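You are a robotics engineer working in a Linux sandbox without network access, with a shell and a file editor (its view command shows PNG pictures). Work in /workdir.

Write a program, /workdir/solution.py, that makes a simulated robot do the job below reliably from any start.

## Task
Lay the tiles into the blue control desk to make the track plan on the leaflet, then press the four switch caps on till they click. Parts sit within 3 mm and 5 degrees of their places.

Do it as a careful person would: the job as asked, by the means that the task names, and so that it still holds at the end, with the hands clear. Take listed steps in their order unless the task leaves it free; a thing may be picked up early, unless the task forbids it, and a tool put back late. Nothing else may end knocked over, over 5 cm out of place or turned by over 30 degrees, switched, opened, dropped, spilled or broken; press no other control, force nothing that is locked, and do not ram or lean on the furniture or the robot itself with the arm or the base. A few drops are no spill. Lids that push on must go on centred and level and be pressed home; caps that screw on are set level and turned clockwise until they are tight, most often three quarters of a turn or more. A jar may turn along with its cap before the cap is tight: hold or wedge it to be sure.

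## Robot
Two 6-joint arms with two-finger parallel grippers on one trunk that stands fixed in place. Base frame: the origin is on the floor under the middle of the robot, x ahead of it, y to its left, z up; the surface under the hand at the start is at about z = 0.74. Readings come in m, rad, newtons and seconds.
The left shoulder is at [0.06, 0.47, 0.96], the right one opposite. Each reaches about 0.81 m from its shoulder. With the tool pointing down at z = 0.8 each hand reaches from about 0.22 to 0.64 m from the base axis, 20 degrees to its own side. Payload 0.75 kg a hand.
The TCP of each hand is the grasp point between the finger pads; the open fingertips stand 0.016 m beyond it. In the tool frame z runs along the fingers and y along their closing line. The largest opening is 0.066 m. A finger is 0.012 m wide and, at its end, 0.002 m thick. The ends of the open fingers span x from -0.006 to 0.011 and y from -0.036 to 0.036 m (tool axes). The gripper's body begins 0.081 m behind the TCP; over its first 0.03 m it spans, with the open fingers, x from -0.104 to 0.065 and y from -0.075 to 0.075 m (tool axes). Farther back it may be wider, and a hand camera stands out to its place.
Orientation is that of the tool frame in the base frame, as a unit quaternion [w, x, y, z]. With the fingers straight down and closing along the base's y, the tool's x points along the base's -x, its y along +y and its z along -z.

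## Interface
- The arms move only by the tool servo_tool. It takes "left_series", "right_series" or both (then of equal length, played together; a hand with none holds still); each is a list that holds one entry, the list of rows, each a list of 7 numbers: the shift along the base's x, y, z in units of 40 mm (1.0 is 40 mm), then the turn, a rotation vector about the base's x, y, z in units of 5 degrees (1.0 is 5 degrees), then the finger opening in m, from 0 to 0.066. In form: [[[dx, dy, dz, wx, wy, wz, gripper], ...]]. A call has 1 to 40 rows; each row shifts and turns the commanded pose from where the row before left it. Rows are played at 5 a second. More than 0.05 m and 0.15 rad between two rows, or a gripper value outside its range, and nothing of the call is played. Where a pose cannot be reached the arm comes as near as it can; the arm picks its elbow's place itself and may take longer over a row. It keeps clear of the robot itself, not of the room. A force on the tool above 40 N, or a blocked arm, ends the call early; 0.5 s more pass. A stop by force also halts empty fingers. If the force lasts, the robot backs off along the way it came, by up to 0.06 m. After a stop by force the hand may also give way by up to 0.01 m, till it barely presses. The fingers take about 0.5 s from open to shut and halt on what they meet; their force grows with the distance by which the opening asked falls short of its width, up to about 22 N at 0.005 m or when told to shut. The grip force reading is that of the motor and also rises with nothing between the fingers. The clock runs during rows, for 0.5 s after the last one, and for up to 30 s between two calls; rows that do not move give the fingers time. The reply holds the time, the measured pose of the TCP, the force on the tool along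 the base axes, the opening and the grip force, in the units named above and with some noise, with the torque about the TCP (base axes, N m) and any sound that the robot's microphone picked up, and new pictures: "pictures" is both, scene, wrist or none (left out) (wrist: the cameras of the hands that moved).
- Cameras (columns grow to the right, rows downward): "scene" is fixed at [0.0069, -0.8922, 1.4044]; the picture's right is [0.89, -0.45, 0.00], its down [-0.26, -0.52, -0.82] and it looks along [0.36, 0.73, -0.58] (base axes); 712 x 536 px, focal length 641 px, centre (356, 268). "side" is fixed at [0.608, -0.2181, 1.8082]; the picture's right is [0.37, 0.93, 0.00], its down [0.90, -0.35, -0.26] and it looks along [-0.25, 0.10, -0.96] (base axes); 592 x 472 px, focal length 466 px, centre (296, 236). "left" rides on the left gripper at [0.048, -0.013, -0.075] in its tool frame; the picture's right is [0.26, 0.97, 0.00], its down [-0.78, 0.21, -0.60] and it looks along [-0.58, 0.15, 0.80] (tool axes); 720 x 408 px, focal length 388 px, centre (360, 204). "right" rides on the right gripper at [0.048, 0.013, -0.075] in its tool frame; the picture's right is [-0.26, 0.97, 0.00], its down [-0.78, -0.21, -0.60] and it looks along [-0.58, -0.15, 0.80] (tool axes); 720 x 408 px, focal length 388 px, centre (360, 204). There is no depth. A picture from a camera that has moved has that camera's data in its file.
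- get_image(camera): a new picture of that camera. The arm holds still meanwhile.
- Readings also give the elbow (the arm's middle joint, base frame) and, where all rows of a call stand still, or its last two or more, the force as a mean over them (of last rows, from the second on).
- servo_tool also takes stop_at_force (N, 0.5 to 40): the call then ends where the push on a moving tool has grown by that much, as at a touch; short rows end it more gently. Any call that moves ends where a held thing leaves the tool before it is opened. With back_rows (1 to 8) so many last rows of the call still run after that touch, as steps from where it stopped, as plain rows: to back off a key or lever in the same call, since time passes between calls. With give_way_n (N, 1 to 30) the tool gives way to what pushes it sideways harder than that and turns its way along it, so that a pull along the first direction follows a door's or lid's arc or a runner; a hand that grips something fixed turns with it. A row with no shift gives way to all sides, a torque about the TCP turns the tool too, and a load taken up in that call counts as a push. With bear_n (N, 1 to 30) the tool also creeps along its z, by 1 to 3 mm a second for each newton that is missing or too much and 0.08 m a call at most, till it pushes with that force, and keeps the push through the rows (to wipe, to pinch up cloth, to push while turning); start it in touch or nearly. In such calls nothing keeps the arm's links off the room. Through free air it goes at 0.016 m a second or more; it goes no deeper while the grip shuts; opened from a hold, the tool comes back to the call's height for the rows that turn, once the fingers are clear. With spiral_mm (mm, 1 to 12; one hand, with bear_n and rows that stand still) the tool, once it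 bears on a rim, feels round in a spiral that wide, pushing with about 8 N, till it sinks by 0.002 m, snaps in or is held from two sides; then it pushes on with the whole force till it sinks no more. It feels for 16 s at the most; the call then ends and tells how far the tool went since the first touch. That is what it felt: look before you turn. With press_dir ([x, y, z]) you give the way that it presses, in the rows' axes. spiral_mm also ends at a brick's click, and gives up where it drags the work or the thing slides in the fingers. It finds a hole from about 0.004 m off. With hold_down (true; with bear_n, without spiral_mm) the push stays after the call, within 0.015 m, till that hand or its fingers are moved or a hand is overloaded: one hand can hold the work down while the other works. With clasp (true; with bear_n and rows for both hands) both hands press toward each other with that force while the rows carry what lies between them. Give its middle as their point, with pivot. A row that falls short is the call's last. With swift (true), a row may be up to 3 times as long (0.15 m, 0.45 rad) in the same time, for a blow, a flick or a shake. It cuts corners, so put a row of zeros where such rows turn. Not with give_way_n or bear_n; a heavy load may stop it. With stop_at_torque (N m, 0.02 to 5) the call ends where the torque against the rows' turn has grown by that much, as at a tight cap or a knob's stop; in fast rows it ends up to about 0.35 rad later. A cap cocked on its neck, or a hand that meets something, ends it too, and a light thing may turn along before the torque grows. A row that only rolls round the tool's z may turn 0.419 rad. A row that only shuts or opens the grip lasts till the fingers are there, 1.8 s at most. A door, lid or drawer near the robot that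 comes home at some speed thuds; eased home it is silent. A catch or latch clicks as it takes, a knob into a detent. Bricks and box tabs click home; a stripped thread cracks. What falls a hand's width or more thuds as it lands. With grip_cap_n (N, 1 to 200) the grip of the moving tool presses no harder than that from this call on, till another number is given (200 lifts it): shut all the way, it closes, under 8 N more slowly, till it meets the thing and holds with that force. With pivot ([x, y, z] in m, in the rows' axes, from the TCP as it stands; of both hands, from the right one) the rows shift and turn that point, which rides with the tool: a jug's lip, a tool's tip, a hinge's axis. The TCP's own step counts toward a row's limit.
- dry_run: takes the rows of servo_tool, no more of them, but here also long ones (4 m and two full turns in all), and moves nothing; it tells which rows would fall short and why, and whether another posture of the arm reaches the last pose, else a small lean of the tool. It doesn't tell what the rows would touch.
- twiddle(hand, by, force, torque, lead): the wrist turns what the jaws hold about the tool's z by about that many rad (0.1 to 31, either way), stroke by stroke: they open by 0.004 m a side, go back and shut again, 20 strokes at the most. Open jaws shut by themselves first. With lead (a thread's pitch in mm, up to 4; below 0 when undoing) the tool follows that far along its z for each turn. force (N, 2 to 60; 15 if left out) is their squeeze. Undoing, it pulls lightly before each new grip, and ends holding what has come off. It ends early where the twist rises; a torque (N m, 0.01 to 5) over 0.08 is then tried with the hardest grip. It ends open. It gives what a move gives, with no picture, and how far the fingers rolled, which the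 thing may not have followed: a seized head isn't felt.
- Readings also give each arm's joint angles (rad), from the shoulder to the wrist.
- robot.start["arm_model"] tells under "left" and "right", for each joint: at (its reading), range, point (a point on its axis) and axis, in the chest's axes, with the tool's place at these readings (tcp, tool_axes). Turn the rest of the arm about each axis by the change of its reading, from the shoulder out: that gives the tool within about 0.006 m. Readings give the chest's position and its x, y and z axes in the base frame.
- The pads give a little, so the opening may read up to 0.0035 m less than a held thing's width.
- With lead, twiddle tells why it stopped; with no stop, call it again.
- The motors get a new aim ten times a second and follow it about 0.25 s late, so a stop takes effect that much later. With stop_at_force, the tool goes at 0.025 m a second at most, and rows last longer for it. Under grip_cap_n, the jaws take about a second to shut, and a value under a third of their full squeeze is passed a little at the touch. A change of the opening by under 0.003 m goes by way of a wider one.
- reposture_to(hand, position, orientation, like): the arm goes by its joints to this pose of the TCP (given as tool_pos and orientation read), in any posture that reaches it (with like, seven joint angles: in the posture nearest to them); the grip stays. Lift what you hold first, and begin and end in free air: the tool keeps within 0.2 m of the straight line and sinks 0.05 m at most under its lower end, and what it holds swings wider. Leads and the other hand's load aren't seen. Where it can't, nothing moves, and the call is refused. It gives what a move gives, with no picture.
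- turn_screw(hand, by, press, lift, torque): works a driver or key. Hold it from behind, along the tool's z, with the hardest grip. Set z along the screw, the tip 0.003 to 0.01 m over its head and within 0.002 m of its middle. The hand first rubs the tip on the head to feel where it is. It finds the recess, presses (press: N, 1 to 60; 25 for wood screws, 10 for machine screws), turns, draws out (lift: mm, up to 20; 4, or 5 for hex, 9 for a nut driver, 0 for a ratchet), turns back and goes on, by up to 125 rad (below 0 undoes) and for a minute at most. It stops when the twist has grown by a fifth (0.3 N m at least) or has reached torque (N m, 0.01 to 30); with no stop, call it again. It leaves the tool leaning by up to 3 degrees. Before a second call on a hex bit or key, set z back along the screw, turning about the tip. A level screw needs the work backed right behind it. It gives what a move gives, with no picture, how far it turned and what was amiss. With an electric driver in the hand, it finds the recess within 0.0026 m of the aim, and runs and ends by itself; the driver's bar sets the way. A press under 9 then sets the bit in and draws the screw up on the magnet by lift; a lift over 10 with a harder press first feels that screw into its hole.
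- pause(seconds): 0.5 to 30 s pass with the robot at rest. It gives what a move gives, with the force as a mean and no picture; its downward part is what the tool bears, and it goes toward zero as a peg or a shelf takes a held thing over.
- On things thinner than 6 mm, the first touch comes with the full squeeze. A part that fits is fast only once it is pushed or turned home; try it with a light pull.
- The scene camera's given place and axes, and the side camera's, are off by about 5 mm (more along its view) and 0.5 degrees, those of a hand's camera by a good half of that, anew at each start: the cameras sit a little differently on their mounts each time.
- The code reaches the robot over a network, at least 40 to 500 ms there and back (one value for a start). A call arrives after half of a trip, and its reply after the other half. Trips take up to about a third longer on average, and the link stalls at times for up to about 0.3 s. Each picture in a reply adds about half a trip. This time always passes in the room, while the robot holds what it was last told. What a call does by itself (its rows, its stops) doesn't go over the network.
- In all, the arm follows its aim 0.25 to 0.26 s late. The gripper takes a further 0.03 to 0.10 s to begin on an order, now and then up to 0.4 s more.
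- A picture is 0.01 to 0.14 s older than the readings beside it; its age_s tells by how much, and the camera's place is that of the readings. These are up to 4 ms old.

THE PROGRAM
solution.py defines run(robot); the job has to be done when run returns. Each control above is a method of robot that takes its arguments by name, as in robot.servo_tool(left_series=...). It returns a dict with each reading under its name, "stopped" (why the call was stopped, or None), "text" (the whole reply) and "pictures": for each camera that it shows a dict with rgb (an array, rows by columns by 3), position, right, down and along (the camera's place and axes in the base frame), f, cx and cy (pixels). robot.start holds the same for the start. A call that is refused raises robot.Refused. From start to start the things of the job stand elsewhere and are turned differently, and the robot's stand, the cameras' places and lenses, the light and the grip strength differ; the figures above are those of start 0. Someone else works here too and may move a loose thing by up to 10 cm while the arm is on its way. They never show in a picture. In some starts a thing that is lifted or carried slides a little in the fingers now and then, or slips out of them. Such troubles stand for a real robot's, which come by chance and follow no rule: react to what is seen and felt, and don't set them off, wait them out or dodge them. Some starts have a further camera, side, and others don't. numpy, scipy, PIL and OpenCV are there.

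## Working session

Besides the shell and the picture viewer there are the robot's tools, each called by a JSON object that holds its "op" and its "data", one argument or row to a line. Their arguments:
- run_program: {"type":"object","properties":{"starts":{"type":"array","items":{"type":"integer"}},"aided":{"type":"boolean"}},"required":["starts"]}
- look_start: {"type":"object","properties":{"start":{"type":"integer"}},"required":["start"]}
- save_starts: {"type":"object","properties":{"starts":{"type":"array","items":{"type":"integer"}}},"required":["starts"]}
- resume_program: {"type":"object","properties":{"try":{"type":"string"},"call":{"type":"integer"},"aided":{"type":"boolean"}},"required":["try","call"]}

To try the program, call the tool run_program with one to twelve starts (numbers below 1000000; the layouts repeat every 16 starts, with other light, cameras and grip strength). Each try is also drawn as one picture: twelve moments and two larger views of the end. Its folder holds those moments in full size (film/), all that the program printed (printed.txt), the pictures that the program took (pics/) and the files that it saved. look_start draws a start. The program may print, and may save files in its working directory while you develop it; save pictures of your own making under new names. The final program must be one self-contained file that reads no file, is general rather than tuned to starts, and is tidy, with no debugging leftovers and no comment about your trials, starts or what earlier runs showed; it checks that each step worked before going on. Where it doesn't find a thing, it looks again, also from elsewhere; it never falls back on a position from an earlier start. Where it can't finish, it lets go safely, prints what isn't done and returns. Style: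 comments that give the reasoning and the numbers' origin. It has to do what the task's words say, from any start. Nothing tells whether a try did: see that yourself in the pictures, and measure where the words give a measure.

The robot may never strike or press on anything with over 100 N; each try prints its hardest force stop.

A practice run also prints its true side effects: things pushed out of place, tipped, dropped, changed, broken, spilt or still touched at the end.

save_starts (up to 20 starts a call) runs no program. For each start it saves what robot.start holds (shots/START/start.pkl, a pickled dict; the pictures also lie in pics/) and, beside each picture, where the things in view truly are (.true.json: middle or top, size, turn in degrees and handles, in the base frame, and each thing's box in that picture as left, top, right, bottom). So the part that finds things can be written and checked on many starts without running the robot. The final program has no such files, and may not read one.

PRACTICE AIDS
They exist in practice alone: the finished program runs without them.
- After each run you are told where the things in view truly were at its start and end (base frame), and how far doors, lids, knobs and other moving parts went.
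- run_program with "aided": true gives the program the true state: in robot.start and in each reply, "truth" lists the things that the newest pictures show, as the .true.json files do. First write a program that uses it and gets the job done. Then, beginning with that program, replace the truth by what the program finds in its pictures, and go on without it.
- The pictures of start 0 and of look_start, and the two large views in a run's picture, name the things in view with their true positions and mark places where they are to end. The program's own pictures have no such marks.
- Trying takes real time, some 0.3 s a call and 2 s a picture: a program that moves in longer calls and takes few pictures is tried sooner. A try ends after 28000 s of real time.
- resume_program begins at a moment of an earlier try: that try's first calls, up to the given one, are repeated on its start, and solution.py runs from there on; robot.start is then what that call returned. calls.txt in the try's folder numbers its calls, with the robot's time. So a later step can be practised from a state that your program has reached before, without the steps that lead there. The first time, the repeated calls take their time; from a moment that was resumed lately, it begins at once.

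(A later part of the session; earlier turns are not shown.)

View /workdir/v/a.png

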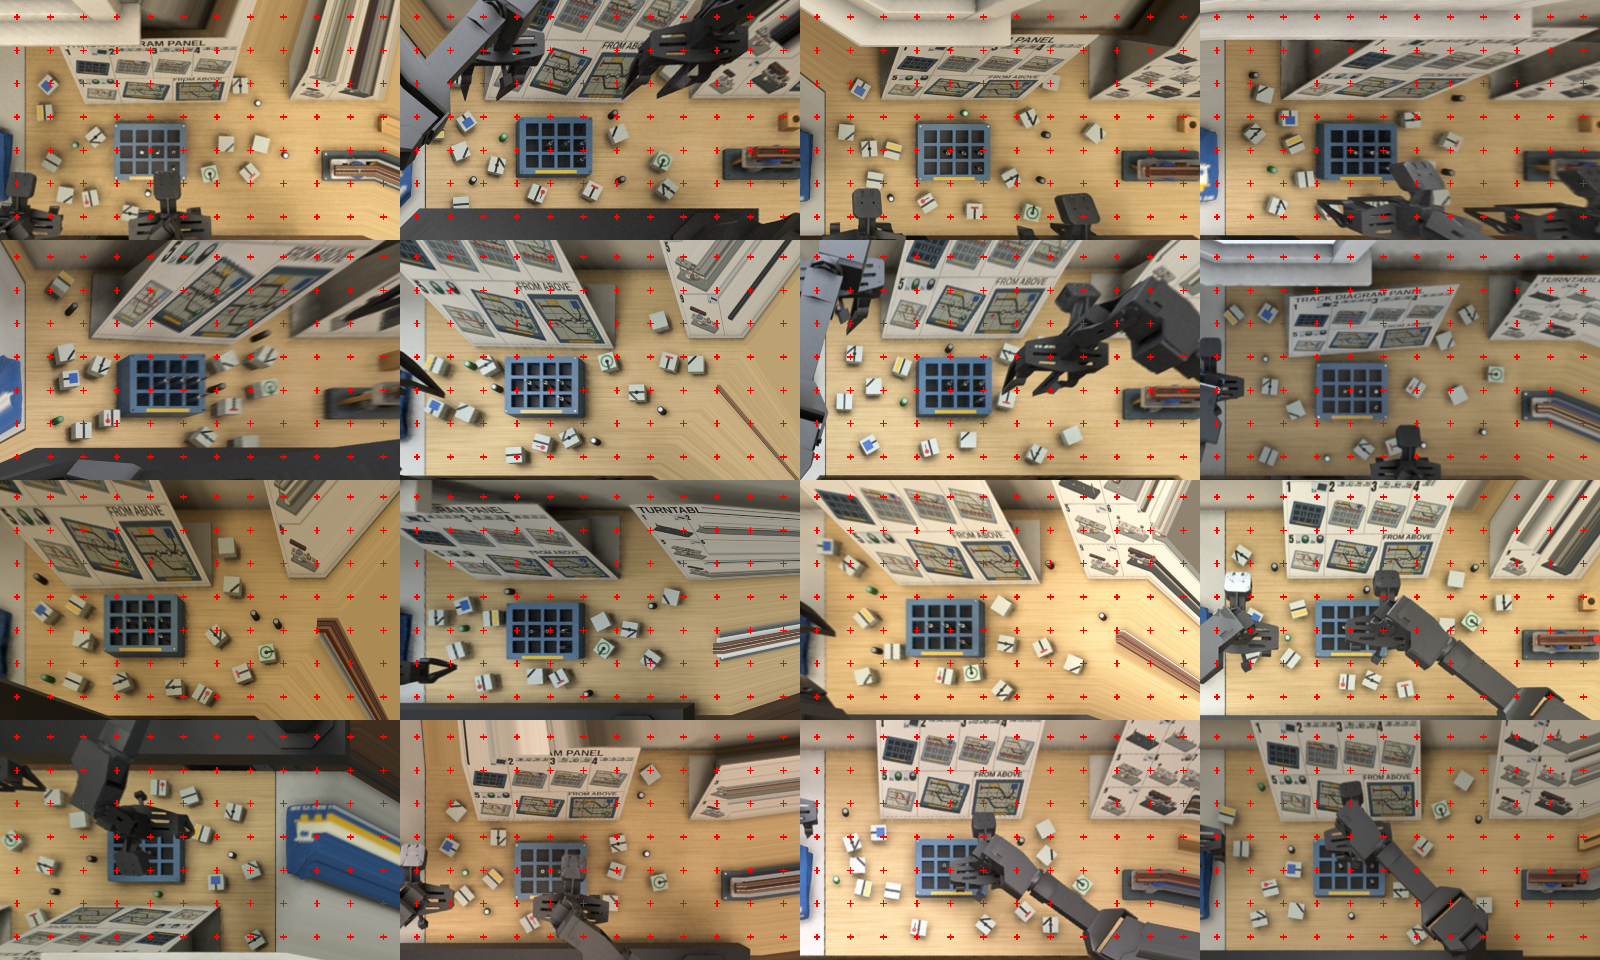

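```bash
cd /workdir && ls -la . src v runs | head -150
```

```text
.:
total 136
drwxr-xr-x  8 agent agent 4096 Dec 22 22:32 .
drwxr-xr-x 22 root  root  4096 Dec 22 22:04 ..
-rw-r--r--  1 agent agent  478 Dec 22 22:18 an1.py
-rw-r--r--  1 agent agent 3290 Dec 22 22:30 an10.py
-rw-r--r--  1 agent agent  921 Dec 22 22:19 an2.py
-rw-r--r--  1 agent agent 1054 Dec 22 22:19 an3.py
-rw-r--r--  1 agent agent 1582 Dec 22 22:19 an4.py
-rw-r--r--  1 agent agent 1998 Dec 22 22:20 an5.py
-rw-r--r--  1 agent agent 1971 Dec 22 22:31 an5b.py
-rw-r--r--  1 agent agent 1783 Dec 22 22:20 an6.py
-rw-r--r--  1 agent agent  559 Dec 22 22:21 an7.py
-rw-r--r--  1 agent agent  687 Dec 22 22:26 an8.py
-rw-r--r--  1 agent agent  767 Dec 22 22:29 an9.py
-rw-r--r--  1 agent agent 1733 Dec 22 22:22 base.py
-rw-r--r--  1 agent agent  550 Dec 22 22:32 dev.py
-rw-r--r--  1 agent agent 1089 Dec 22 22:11 e1.py
-rw-r--r--  1 agent agent 1223 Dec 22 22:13 e2.py
-rw-r--r--  1 agent agent 1204 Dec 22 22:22 e3.py
-rw-r--r--  1 agent agent  865 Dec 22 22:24 e4.py
-rw-r--r--  1 agent agent  745 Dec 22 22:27 e5.py
-rw-r--r--  1 agent agent 3026 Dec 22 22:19 ef.py
-rw-r--r--  1 agent agent 1437 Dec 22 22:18 kin.py
-rw-r--r--  1 agent agent  530 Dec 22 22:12 mv.py
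drwxr-xr-x  2 agent agent 4096 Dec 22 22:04 pics
-rw-r--r--  1 agent agent  913 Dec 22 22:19 plot.py
drwxr-xr-x 13 agent agent 4096 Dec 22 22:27 runs
drwxr-xr-x 18 agent agent 4096 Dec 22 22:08 shots
-rw-r--r--  1 agent agent 3915 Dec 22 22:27 solution.py
drwxr-xr-x  2 agent agent 4096 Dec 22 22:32 src
drwxr-xr-x  3 agent agent 4096 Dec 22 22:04 start0
-rw-r--r--  1 agent agent 2253 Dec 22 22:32 t1.py
-rw-r--r--  1 agent agent  678 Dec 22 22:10 tt.py
drwxr-xr-x  2 agent agent 4096 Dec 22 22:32 v

runs:
total 52
drwxr-xr-x 13 agent agent 4096 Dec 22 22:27 .
drwxr-xr-x  8 agent agent 4096 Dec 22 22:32 ..
drwxr-xr-x  4 agent agent 4096 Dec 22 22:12 002_start0
drwxr-xr-x  4 agent agent 4096 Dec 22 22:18 003_start0
drwxr-xr-x  4 agent agent 4096 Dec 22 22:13 003_start16
drwxr-xr-x  4 agent agent 4096 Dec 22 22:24 004_start10
drwxr-xr-x  4 agent agent 4096 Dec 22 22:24 004_start12
drwxr-xr-x  4 agent agent 4096 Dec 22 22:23 004_start15
drwxr-xr-x  4 agent agent 4096 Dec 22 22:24 004_start3
drwxr-xr-x  4 agent agent 4096 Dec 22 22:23 004_start6
drwxr-xr-x  4 agent agent 4096 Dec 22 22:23 004_start8
drwxr-xr-x  4 agent agent 4096 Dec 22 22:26 005_start0
drwxr-xr-x  4 agent agent 4096 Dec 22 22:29 006_start0

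src:
total 32
drwxr-xr-x 2 agent agent 4096 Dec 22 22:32 .
drwxr-xr-x 8 agent agent 4096 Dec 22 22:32 ..
-rw-r--r-- 1 agent agent 2042 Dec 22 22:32 00_head.py
-rw-r--r-- 1 agent agent 4596 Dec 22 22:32 10_geom.py
-rw-r--r-- 1 agent agent 8453 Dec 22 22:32 20_edges.py

v:
total 28924
drwxr-xr-x 2 agent agent    4096 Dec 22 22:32 .
drwxr-xr-x 8 agent agent    4096 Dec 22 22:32 ..
-rw-r--r-- 1 agent agent 2452090 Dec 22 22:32 a.png
-rw-r--r-- 1 agent agent 1973178 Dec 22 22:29 b.png
-rw-r--r-- 1 agent agent 2217018 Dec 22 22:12 c.png
-rw-r--r-- 1 agent agent    2714 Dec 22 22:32 desks.pkl
-rw-r--r-- 1 agent agent  335701 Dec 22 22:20 fit3.pkl
-rw-r--r-- 1 agent agent   13244 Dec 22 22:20 fit3b.pkl
-rw-r--r-- 1 agent agent 3061902 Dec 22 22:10 m_scene0.png
-rw-r--r-- 1 agent agent 2979711 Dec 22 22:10 m_scene1.png
-rw-r--r-- 1 agent agent 2845293 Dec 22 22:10 m_scene2.png
-rw-r--r-- 1 agent agent 2880994 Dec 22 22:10 m_scene3.png
-rw-r--r-- 1 agent agent 2682965 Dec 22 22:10 m_side0.png
-rw-r--r-- 1 agent agent 2741394 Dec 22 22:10 m_side1.png
-rw-r--r-- 1 agent agent 2705250 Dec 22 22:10 m_side2.png
-rw-r--r-- 1 agent agent 2687405 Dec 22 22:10 m_side3.png
```

```bash
cd /workdir && cat src/00_head.py src/10_geom.py src/20_edges.py
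```

```text
"""Lay twelve tiles into the control desk and press the four switch caps on.

The arms' readings are several degrees off, so the hand cameras calibrate them:
every picture of the desk, of a loose part or of the fingers refines one model of
joint offsets and camera mounts.  Each part is then measured where it lies, measured
again in the fingers, set into its place and checked there in a picture.

Lengths are in metres and angles in radians.  A pose is a 4 x 4 matrix; unless told
otherwise it maps a thing's own frame into the base frame.  The frame of a part or of
the desk lies in the middle of its top face, with z up.
"""
import itertools
import math

import cv2
import numpy as np
from scipy.spatial.transform import Rotation

MM = 0.001
DEG = math.pi / 180
UP = np.array([0.0, 0.0, 1.0])
HANDS = ("left", "right")
TABLE_Z = 0.74                      # given in the task

# Sizes of the kit, measured in close pictures of the hand cameras.
PITCH = 46 * MM                     # from pocket to pocket
POCKET_HALF = 18.5 * MM
POCKET_DEPTH = 10 * MM
DESK_HALF = np.array([106.0, 83.0]) * MM
DESK_TOP = TABLE_Z + 26 * MM
TILE_HALF = 22.5 * MM
TILE_HEIGHT = 22 * MM
HEAD_HEIGHT = 12 * MM               # the wide upper part of a tile, which rests on the desk
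FOOT_HALF = 17 * MM                 # the lower part, which goes into the pocket
CAP_RADIUS = 10 * MM
CAP_DISC = 6 * MM                   # radius of the grey disc on a cap's top
CAP_HEIGHT = 16 * MM

# The leaflet's plan in the order of its steps: back, middle and front row, each from
# left to right.  The desk's x runs to the right and its y away from the yellow strip.
# Each entry is a tile's kind and how many quarter turns it lies from PRINTS.
PLAN = (
    (("buffer stop", 0), ("platform", 0), ("curve", 0), ("engine shed", 0)),
    (("signal", 0), ("points", 0), ("points", 2), ("mirrored points", 0)),
    (("blank", 0), ("curve", 2), ("straight", 0), ("turntable", 0)),
)
CAP_PLAN = (("black cap", 1, 1), ("black cap", 1, 2), ("black cap", 1, 3), ("green cap", 2, 3))


# ---------------------------------------------------------------- poses

def rot_y(angle):
    c, s = math.cos(angle), math.sin(angle)
    return np.array([[c, 0, s], [0, 1, 0], [-s, 0, c]])


def rot_z(angle):
    c, s = math.cos(angle), math.sin(angle)
    return np.array([[c, -s, 0], [s, c, 0], [0, 0, 1]])


def make_pose(rotation=None, position=(0, 0, 0)):
    pose = np.eye(4)
    if rotation is not None:
        pose[:3, :3] = rotation
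    pose[:3, 3] = position
    return pose


def level_pose(x, y, z, yaw=0.0):
    return make_pose(rot_z(yaw), (x, y, z))


def invert(pose):
    return make_pose(pose[:3, :3].T, -pose[:3, :3].T @ pose[:3, 3])


def apply(pose, points):
    return np.asarray(points) @ pose[:3, :3].T + pose[:3, 3]


def shifted(pose, shift):
    return make_pose(pose[:3, :3], pose[:3, 3] + shift)


def from_vector(vector):
    """The pose of six numbers: a shift and a rotation vector."""
    return make_pose(cv2.Rodrigues(np.array(vector[3:6], float))[0], vector[:3])


def to_vector(pose):
    return np.r_[pose[:3, 3], Rotation.from_matrix(pose[:3, :3]).as_rotvec()]


def yaw_of(pose):
    return math.atan2(pose[1, 0] - pose[0, 1], pose[0, 0] + pose[1, 1])


def tilt_of(pose):
    return math.acos(np.clip(pose[2, 2], -1, 1))


def wrap(angle, period=2 * math.pi):
    return (angle + period / 2) % period - period / 2


def apart(a, b):
    """How far two poses lie from each other, seen from above."""
    return math.hypot(*(a[:2, 3] - b[:2, 3]))


def adjoint(pose):
    """Carries a small motion (shift, turn) from the pose's own frame into its parent's."""
    rotation = pose[:3, :3]
    x, y, z = pose[:3, 3]
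    matrix = np.zeros((6, 6))
    matrix[:3, :3] = matrix[3:, 3:] = rotation
    matrix[:3, 3:] = np.array([[0, -z, y], [z, 0, -x], [-y, x, 0]]) @ rotation
    return matrix


# ---------------------------------------------------------------- kinematics

class Chain:
    """One arm: waist, shoulder, elbow and a wrist whose three axes meet in a point.

    Angles are counted as on the right arm; three of the left arm's axes are mirrored.
    """

    def __init__(self, start, hand):
        model = start["arm_model"][hand]
        self.signs = np.array([-1, 1, 1, -1, 1, -1]) if hand == "left" else np.ones(6)
        shoulder, elbow, wrist = (np.array(model["point"][i]) for i in (1, 3, 5))
        self.shoulder = shoulder + np.round(start["chest position"], 3)
        self.upper = np.linalg.norm(elbow - shoulder)
        self.fore = np.linalg.norm(wrist - elbow)
        self.hand = np.linalg.norm(model["tcp"] - wrist)
        at = self.angles(model["at"])
        forward, _, up = rot_z(-at[0]) @ (elbow - shoulder)
        self.crank = math.atan2(forward, up) - at[1]    # the upper arm is L-shaped
        self.low, self.high = np.delete(np.array(model["range"]), 2, axis=0).T

    def angles(self, reading):
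        """The third of the seven readings belongs to no real joint."""
        return np.delete(np.array(reading, float), 2) * self.signs

    def links(self, q):
        """The tool's pose and, for each joint, a point on its axis and the axis."""
        waist = rot_z(q[0])
        elbow = self.shoulder + waist @ rot_y(q[1] + self.crank)[:, 2] * self.upper
        fore = waist @ rot_y(q[1] + q[2]) @ rot_z(q[3])
        wrist = elbow + fore[:, 2] * self.fore
        tool = fore @ rot_y(q[4]) @ rot_z(q[5])
        points = np.array([self.shoulder, self.shoulder, elbow, wrist, wrist, wrist])
        axes = np.array([UP, waist[:, 1], waist[:, 1], fore[:, 2], fore[:, 1], tool[:, 2]])
        return make_pose(tool, wrist + tool[:, 2] * self.hand), points, axes

    def forward(self, q):
        return self.links(q)[0]

    def inverse(self, tool):
        """Joint angles for a pose of the tool, elbow up; None if it is out of reach."""
        reach = tool[:3, 3] - tool[:3, 2] * self.hand - self.shoulder
        cosine = (reach @ reach - self.upper ** 2 - self.fore ** 2) / (2 * self.upper * self.fore)
        if abs(cosine) >= 1:
            return None
        bend = math.acos(cosine)
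        waist = math.atan2(reach[1], reach[0])
        shoulder = (math.atan2(math.hypot(*reach[:2]), reach[2]) - self.crank
                    - math.atan2(self.fore * math.sin(bend), self.upper + self.fore * cosine))
        elbow = bend + self.crank
        rest = (rot_z(waist) @ rot_y(shoulder + elbow)).T @ tool[:3, :3]
        return np.array([waist, shoulder, elbow, math.atan2(rest[1, 2], rest[0, 2]),
                         math.acos(np.clip(rest[2, 2], -1, 1)), math.atan2(rest[2, 1], -rest[2, 0])])


# ---------------------------------------------------------------- pictures and edges
# A thing's outline is an array of samples.  Each row holds a point, the edge's direction
# and three weights on red, green and blue.  The weighted sum is higher on the left of the
# edge than on its right, so a shape that stands out is drawn counterclockwise.

def line_edge(a, b, weights, step=1.5 * MM, trim=1.0 * MM):
    a, b = np.array(a, float), np.array(b, float)
    length = np.linalg.norm(b - a)
    direction = (b - a) / length
    along = np.linspace(trim, length - trim, max(2, round(length / step)))[:, None]
    return np.hstack([a + along * direction, np.tile(np.r_[direction, weights], (len(along), 1))])


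def polygon_edges(corners, z, weights, **spacing):
    corners = [(x, y, z) for x, y in corners]
    return np.vstack([line_edge(a, b, weights, **spacing)
                      for a, b in zip(corners, corners[1:] + corners[:1])])


def circle_edges(centre, radius, weights, count=40):
    angle = np.arange(count) * 2 * math.pi / count
    c, s, zero = np.cos(angle), np.sin(angle), np.zeros(count)
    return np.c_[np.c_[c, s, zero] * radius + centre, -s, c, zero, np.tile(weights, (count, 1))]


def box(x0, x1, y0, y1):
    return np.array([(x0, y0), (x1, y0), (x1, y1), (x0, y1)], float)


def square(half):
    return box(-half, half, -half, half)


def sample(image, pixels):
    """The image at an array of (column, row) places, shaped rows x columns x 2."""
    pixels = np.clip(pixels, -9, 9999).astype(np.float32)
    return cv2.remap(image, pixels, None, cv2.INTER_LINEAR, borderMode=cv2.BORDER_REPLICATE)


class View:
    """One picture.  For a hand's camera it also keeps the joint angles it was taken at."""

    def __init__(self, picture, hand=None, q=None, opening=None):
        self.rgb = cv2.GaussianBlur(np.asarray(picture["rgb"], np.float32), (0, 0), 0.7)
        self.focal = picture["f"]
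        self.centre = np.array([picture["cx"], picture["cy"]]) - 0.5
        axes = np.array([picture["right"], picture["down"], picture["along"]]).T
        self.camera = make_pose(Rotation.from_matrix(axes).as_matrix(), picture["position"])
        self.hand, self.q, self.opening = hand, q, opening
        self.uncover()

    def uncover(self):
        self.clear = np.zeros(self.rgb.shape[:2], np.uint8)
        self.clear[3:-3, 3:-3] = 1

    def cover(self, points, margin):
        """Leave out the polygon through points (camera frame), widened by some pixels."""
        polygon = [np.round(self.project(points)).astype(np.int32)]
        cv2.fillPoly(self.clear, polygon, 0)
        cv2.polylines(self.clear, polygon, True, 0, 2 * margin)

    def project(self, points):
        return points[..., :2] / np.maximum(points[..., 2:], MM) * self.focal + self.centre

    def pixels_of(self, points):
        return self.project(apply(invert(self.camera), points))

    def shows(self, pixels):
        rows, columns = self.clear.shape
        return self.clear[np.clip(pixels[..., 1] + 0.5, 0, rows - 1).astype(int),
                          np.clip(pixels[..., 0] + 0.5, 0, columns - 1).astype(int)] > 0

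    def from_above(self, area, z, cell):
        """The picture redrawn on a level plane: colours, where they are valid, and places."""
        x0, x1, y0, y1 = area
        x, y = np.meshgrid(np.arange(x0, x1, cell), np.arange(y0, y1, cell))
        places = np.dstack([x, y, np.full_like(x, z)])
        pixels = self.pixels_of(places)
        return sample(self.rgb, pixels), self.shows(pixels), places

    def normals(self, edges, pose):
        """Where samples fall in the picture, and the unit steps to their left."""
        points = apply(pose, edges[:, :3])
        pixels = self.project(points)
        along = self.project(points + edges[:, 3:6] @ pose[:3, :3].T * 1e-5) - pixels
        along /= np.linalg.norm(along, axis=1, keepdims=True) + 1e-12
        return pixels, np.c_[along[:, 1], -along[:, 0]]

    def find_edges(self, edges, pixels, normals, radius):
        """For each sample: how far off the edge lies, its strength, and its brighter side."""
        steps = np.arange(-radius - 3, radius + 4)
        colours = sample(self.rgb, pixels[:, None] + steps[:, None] * normals[:, None])
        profile = np.einsum("nsc,nc->ns", colours, edges[:, 6:9])
        slope = profile[:, 2:] - profile[:, :-2]
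        inner = slope[:, 2:-2]
        peaks = inner * (inner >= slope[:, 1:-3]) * (inner >= slope[:, 3:-1])
        peaks = peaks * (1 - 0.5 * (steps[3:-3] / (radius + 0.5)) ** 2)
        row, best = np.arange(len(edges)), peaks.argmax(1) + 2
        around = np.arange(-2, 3)
        hump = np.maximum(slope[row[:, None], best[:, None] + around] - 0.4 * slope[row, best, None], 1e-9)
        left, right = colours[row, best + 3].sum(1) + 10, colours[row, best - 1].sum(1) + 10
        return steps[best + 1] + hump @ around / hump.sum(1), peaks.max(1), (left - right) / (left + right)


MIN_CONTRAST = 7            # grey levels over two pixels; the grain stays under it
BLOOM = (0.7, 0.4)          # pixels by which full white spreads over black: mean and spread


class Fit:
    """An outline fitted to a view.  Its pose is given in the camera's frame.

    spread tells how far the pose may stray from the guess, along and about its own axes.
    quality is the share of the visible samples that lie on an edge.
    """

    def __init__(self, view, edges, guess, spread, radii=(8, 4, 2, 2)):
        self.pose, self.info = guess, np.zeros((6, 6))
        self.quality, self.visible, self.count = 0.0, 0.0, 0
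        prior = np.diag(1 / np.r_[spread, BLOOM[1]] ** 2)
        bloom = BLOOM[0]
        for radius in radii:
            pixels, normals = view.normals(edges, self.pose)
            shown = view.shows(pixels)
            if shown.sum() < 8:
                return
            pixels, normals, points = pixels[shown], normals[shown], edges[shown, :3]
            offset, strength, brighter = view.find_edges(edges[shown], pixels, normals, radius)
            found = pixels + normals * offset[:, None]
            for step in range(4):
                seen = apply(self.pose, points)
                miss = ((found - view.project(seen)) * normals).sum(1) + bloom * brighter
                slope = np.c_[normals, -(normals * seen[:, :2]).sum(1) / seen[:, 2]]
                slope = slope * view.focal / seen[:, 2:] @ self.pose[:3, :3]
                jacobian = np.c_[slope, np.cross(points, slope), -brighter]
                # Neighbouring samples share their errors: each counts as good to half a pixel.
                weight = 4 * (strength > MIN_CONTRAST) / (1 + (miss / max(0.8, radius * 0.6 ** step)) ** 2) ** 2
                info = jacobian.T @ (jacobian * weight[:, None])
                pull = np.r_[to_vector(invert(self.pose) @ guess), BLOOM[0] - bloom]
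                change = np.linalg.solve(info + prior, jacobian.T @ (weight * miss) + prior @ pull)
                self.pose, bloom = self.pose @ from_vector(change), bloom + change[6]
        self.info = info[:6, :6] - np.outer(info[6, :6], info[6, :6]) / (info[6, 6] + prior[6, 6])
        self.count = int(((strength > MIN_CONTRAST) & (abs(miss) < 1.0)).sum())
        self.quality, self.visible = self.count / shown.sum(), shown.mean()


def search_fit(view, edges, guess, spread, enough=0.8, tries=12, radii=(12, 6, 3, 2)):
    """The best of several fits that begin around the guess."""
    random = np.random.default_rng(0)
    best = Fit(view, edges, guess, spread, radii)
    for _ in range(tries):
        if best.quality >= enough:
            break
        fit = Fit(view, edges, guess @ from_vector(random.normal(size=6) * spread), spread, radii)
        if fit.count * fit.quality > best.count * best.quality:
            best = fit
    return best


def spread_of(shift, height, tilt, turn):
    """A spread for Fit from millimetres and degrees."""
    return np.array([shift * MM, shift * MM, height * MM, tilt * DEG, tilt * DEG, turn * DEG])


def behind(eye, points, pose, half, height):
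    """Which points a square block hides from the eye.  The block hangs under its pose."""
    to_block = invert(pose)
    eye, points = apply(to_block, eye), apply(to_block, points)
    ray = points - eye + 1e-12
    a, b = (np.array([-half, -half, -height]) - eye) / ray, (np.array([half, half, 0]) - eye) / ray
    return np.minimum(a, b).max(1) < np.minimum(np.maximum(a, b).min(1), 1)
```

```bash
cd /workdir && cat t1.py dev.py mv.py tt.py kin.py base.py
```

```text
from dev import *
loadsrc('20',globals())
# room seen from above in the desk frame
def desk_edges():
    E=[polygon_edges(box(-.106,.106,-.083,.083),0,(-.7,0,.8),step=.003,trim=.005),polygon_edges(box(-.06,.06,-.081,-.072),0.0003,(.7,.3,-.3),step=.003)]
    for i in range(4):
        for j in range(3): E.append(polygon_edges(square(.0185)+[(i-1.5)*PITCH,(j-1)*PITCH],0,(.2,-.3,-1),step=.003))
    return np.vstack(E)
def find_desk(view):
    cell=4*MM
    rgb,ok,pl=view.from_above((0.1,0.8,-0.55,0.45),DESK_TOP,cell)
    r,g,b=np.moveaxis(rgb+8,2,0)
    blue=((b>1.15*r)&(g>1.05*r)).astype(np.float32);yel=((r>2.2*b)&(g>1.7*b)).astype(np.float32)
    wood=np.median(r[ok&(r>1.3*b)]);dark=(r<0.55*wood).astype(np.float32)
    best=None
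    u,v=np.meshgrid(*[np.arange(-38,39)*cell]*2)
    for yaw in np.arange(0,360,4)*DEG:
        x=u*np.cos(yaw)+v*np.sin(yaw);y=-u*np.sin(yaw)+v*np.cos(yaw)
        d=np.maximum(abs(x)-.106,abs(y)-.083)
        pocket=(d<-.018)&(abs(wrap(x-PITCH/2,PITCH))<.018)&(abs(wrap(y,PITCH))<.018);strip=(abs(x)<.06)&(abs(y+.0765)<.005)
        top=(d<0)&~pocket&~strip;ring=(d>.008)&(d<.025)
        n=lambda m:(m/m.sum()).astype(np.float32)
        s=cv2.filter2D(blue*ok,-1,n(top)-.5*n(ring)-.5*n(pocket)-.3*n(strip))+cv2.filter2D(dark*ok,-1,.3*(n(pocket)-n(ring)-n(strip)))
        i=np.unravel_index(s.argmax(),s.shape)
        if best is None or s[i]>best[0]: best=(s[i],level_pose(*pl[i],yaw))
    return best
ims=[];DD={}
for s in range(16):
    st=pickle.load(open(f'shots/{s}/start.pkl','rb'));o=[]
    for c in ('scene','side'):
        v=View(st['pictures'][c]);sc,D=find_desk(v)
        f=Fit(v,desk_edges(),invert(v.camera)@D,spread_of(10,1,.5,5),(3,2,2));D=v.camera@f.pose
        o.append((f.quality,D,v));print(s,c,'%.2f %.2f'%(sc,f.quality),D[:3,3]*1000,round(yaw_of(D)/DEG,1),end=' | ')
    print();q,D,v=max(o,key=lambda a:a[0]*-a[2].camera[2,2]);DD[s]=D
    x,y=np.meshgrid(np.arange(-.45,.75,.003),np.arange(.45,-.27,-.003))
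    im=sample(v.rgb,v.pixels_of(apply(D,np.dstack([x,y,x*0-.026])))).astype(np.uint8)
    im[(abs(wrap(x,.1))<.002)&(abs(wrap(y,.1))<.01)|(abs(wrap(x,.1))<.01)&(abs(wrap(y,.1))<.002)]=(255,0,0)
    ims.append(im)
pickle.dump(DD,open('v/desks.pkl','wb'))
mosaic(ims,4,'v/a.png')
import glob,pickle,json,time
def loadsrc(upto='99',g=None):
    g={} if g is None else g
    for f in sorted(glob.glob('/workdir/src/*.py')):
        if f.split('/')[-1][:2]<=upto: exec(compile(open(f).read(),f,'exec'),g)
    return g
from mv import *
from tt import truth
np.set_printoptions(precision=2,suppress=True,linewidth=200)
def dots(im,pts,col=(0,255,0),s=1):
    for u in pts:
        x,y=int(round((u[0]+.5)*s-.5)),int(round((u[1]+.5)*s-.5))
        if 0<=x<im.shape[1] and 0<=y<im.shape[0]: im[y:y+(s>1)+1,x:x+(s>1)+1]=col
    return im
import pickle,sys,cv2,numpy as np
def load(run): return pickle.load(open(f'runs/{run}/log.pkl','rb'))
def mosaic(ims,cols,out,scale=1.0):
    ims=[cv2.resize(i,None,fx=scale,fy=scale,interpolation=cv2.INTER_CUBIC if scale>1 else cv2.INTER_AREA) for i in ims]
    h=max(i.shape[0] for i in ims);w=max(i.shape[1] for i in ims)
    rows=(len(ims)+cols-1)//cols
    M=np.zeros((rows*h,cols*w,3),np.uint8)
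    for k,i in enumerate(ims): M[k//cols*h:k//cols*h+i.shape[0],k%cols*w:k%cols*w+i.shape[1]]=i
    cv2.imwrite(out,M[...,::-1])
import json,glob,pickle
import numpy as np
def truth(s):
    d={}
    for f in glob.glob(f'shots/{s}/pics/*.true.json'):
        for t in json.load(open(f))['things']:
            d[(t['name'],tuple(t['centre']))]=t
    return list(d.values())
if __name__=='__main__':
  for s in range(16):
    T=truth(s)
    st=pickle.load(open(f'shots/{s}/start.pkl','rb'))
    print(s,len(T),'z',T[0]['foot_top_z'],'L',st['left_tool_pos'],'R',st['right_tool_pos'],st['chest position'],st['arm_model']['left']['point'][1],st['arm_model']['right']['point'][1])
    print('   ',' '.join('%s(%.2f,%.2f)'%(t['name'][:4]+t['name'][-1],*t['centre'][:2]) for t in sorted(T,key=lambda t:t['name'])))
import numpy as np
from scipy.spatial.transform import Rotation as Rot
def Rz(a): c,s=np.cos(a),np.sin(a); return np.array([[c,-s,0],[s,c,0],[0,0,1.]])
def Ry(a): c,s=np.cos(a),np.sin(a); return np.array([[c,0,s],[0,1.,0],[-s,0,c]])
class Kin:
    def __init__(s,h):
        s.sg=np.array([-1,1,1,-1,1,-1.]) if h=='left' else np.ones(6)
        s.sh=np.array([0.06,0.47 if h=='left' else -0.47,0.96])
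        s.l1=np.hypot(0.3,0.05955);s.a1=np.arctan2(0.05955,0.3);s.l2=0.3;s.l3=0.19974
    def read(s,j): return np.delete(np.array(j),2)*s.sg
    def fk(s,q,full=False):
        R1=Rz(q[0]); e=s.sh+R1@Ry(q[1]+s.a1)[:,2]*s.l1
        R3=R1@Ry(q[1]+q[2]); w=e+R3[:,2]*s.l2
        R4=R3@Rz(q[3]); R5=R4@Ry(q[4]); R=R5@Rz(q[5]); p=w+R[:,2]*s.l3
        if not full: return p,R
        ax=[R1[:,2],R1[:,1],R1[:,1],R3[:,2],R4[:,1],R[:,2]]; pt=[s.sh,s.sh,e,w,w,w]
        J=np.array([np.r_[np.cross(a,p-c),a] for a,c in zip(ax,pt)]).T
        return p,R,J,np.array(pt),np.array(ax)
    def ik(s,p,R):
        w=p-R[:,2]*s.l3-s.sh; r=np.hypot(w[0],w[1]); d=np.linalg.norm(w)
        q0=np.arctan2(w[1],w[0]); c=(d*d-s.l1**2-s.l2**2)/(2*s.l1*s.l2)
        if abs(c)>1: return None
        b=np.arccos(c); q1=np.arctan2(r,w[2])-np.arctan2(s.l2*np.sin(b),s.l1+s.l2*np.cos(b))-s.a1; q2=b+s.a1
        M=(Rz(q0)@Ry(q1+q2)).T@R
        return np.array([q0,q1,q2,np.arctan2(M[1,2],M[0,2]),np.arccos(np.clip(M[2,2],-1,1)),np.arctan2(M[2,1],-M[2,0])])
import pickle
DOWN=np.array([[-1.,0,0],[0,1,0],[0,0,-1]])
def q2R(q): return Rot.from_quat([q[1],q[2],q[3],q[0]]).as_matrix()
def rz(a): return Rot.from_euler('z',a,degrees=True).as_matrix()
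def ry(a): return Rot.from_euler('y',a,degrees=True).as_matrix()
def rx(a): return Rot.from_euler('x',a,degrees=True).as_matrix()
LOG=[]
class Arm:
    def __init__(s,robot,h):
        s.r=robot;s.h=h;s.last=robot.start;s.k=Kin(h)
        s.qc=s.k.read(robot.start['arm_model'][h]['at']);s.g=0.066
    def q(s): return s.k.read(s.last[s.h+'_joint angles'])
    def go(s,p,R,**kw): return s.goq(s.k.ik(np.array(p,float),R),**kw)
    def goq(s,q=None,g=None,pic=None,n=1,hold=0,tag='',**kw):
        if q is None: q=s.qc
        if g is not None: s.g=g
        while True:
            P=[s.k.fk(s.qc+(q-s.qc)*t) for t in np.linspace(0,1,n+1)]
            d=np.array([np.r_[b[0]-a[0],Rot.from_matrix(b[1]@a[1].T).as_rotvec()] for a,b in zip(P,P[1:])])
            if np.linalg.norm(d[:,:3],axis=1).max()<0.045 and np.linalg.norm(d[:,3:],axis=1).max()<0.14: break
            n+=1
        rows=[[*map(float,x[:3]/0.04),*map(float,np.degrees(x[3:])/5),float(s.g)] for x in d]+[[0,0,0,0,0,0,float(s.g)]]*hold
        if pic: kw['pictures']=pic
        r=s.r.servo_tool(**{s.h+'_series':[rows]},**kw)
        s.qc=q;s.last=r
        extra=[l for l in r['text'].split('\n') if not l.startswith(('left_','right_','chest','time')) and 'allow a turn' not in l]
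        print(tag,s.h[0],r['time_s'],'lag',((q-s.q())*1000).round(0),'F',r[s.h+'_wrist_force'],r[s.h+'_gripper_width'],r['stopped'] or '',extra or '',file=open('dbg.txt','a'))
        LOG.append(dict(tag=tag,h=s.h,qc=q,r=r))
        return r
def dump(): pickle.dump(LOG,open('log.pkl','wb'))
```

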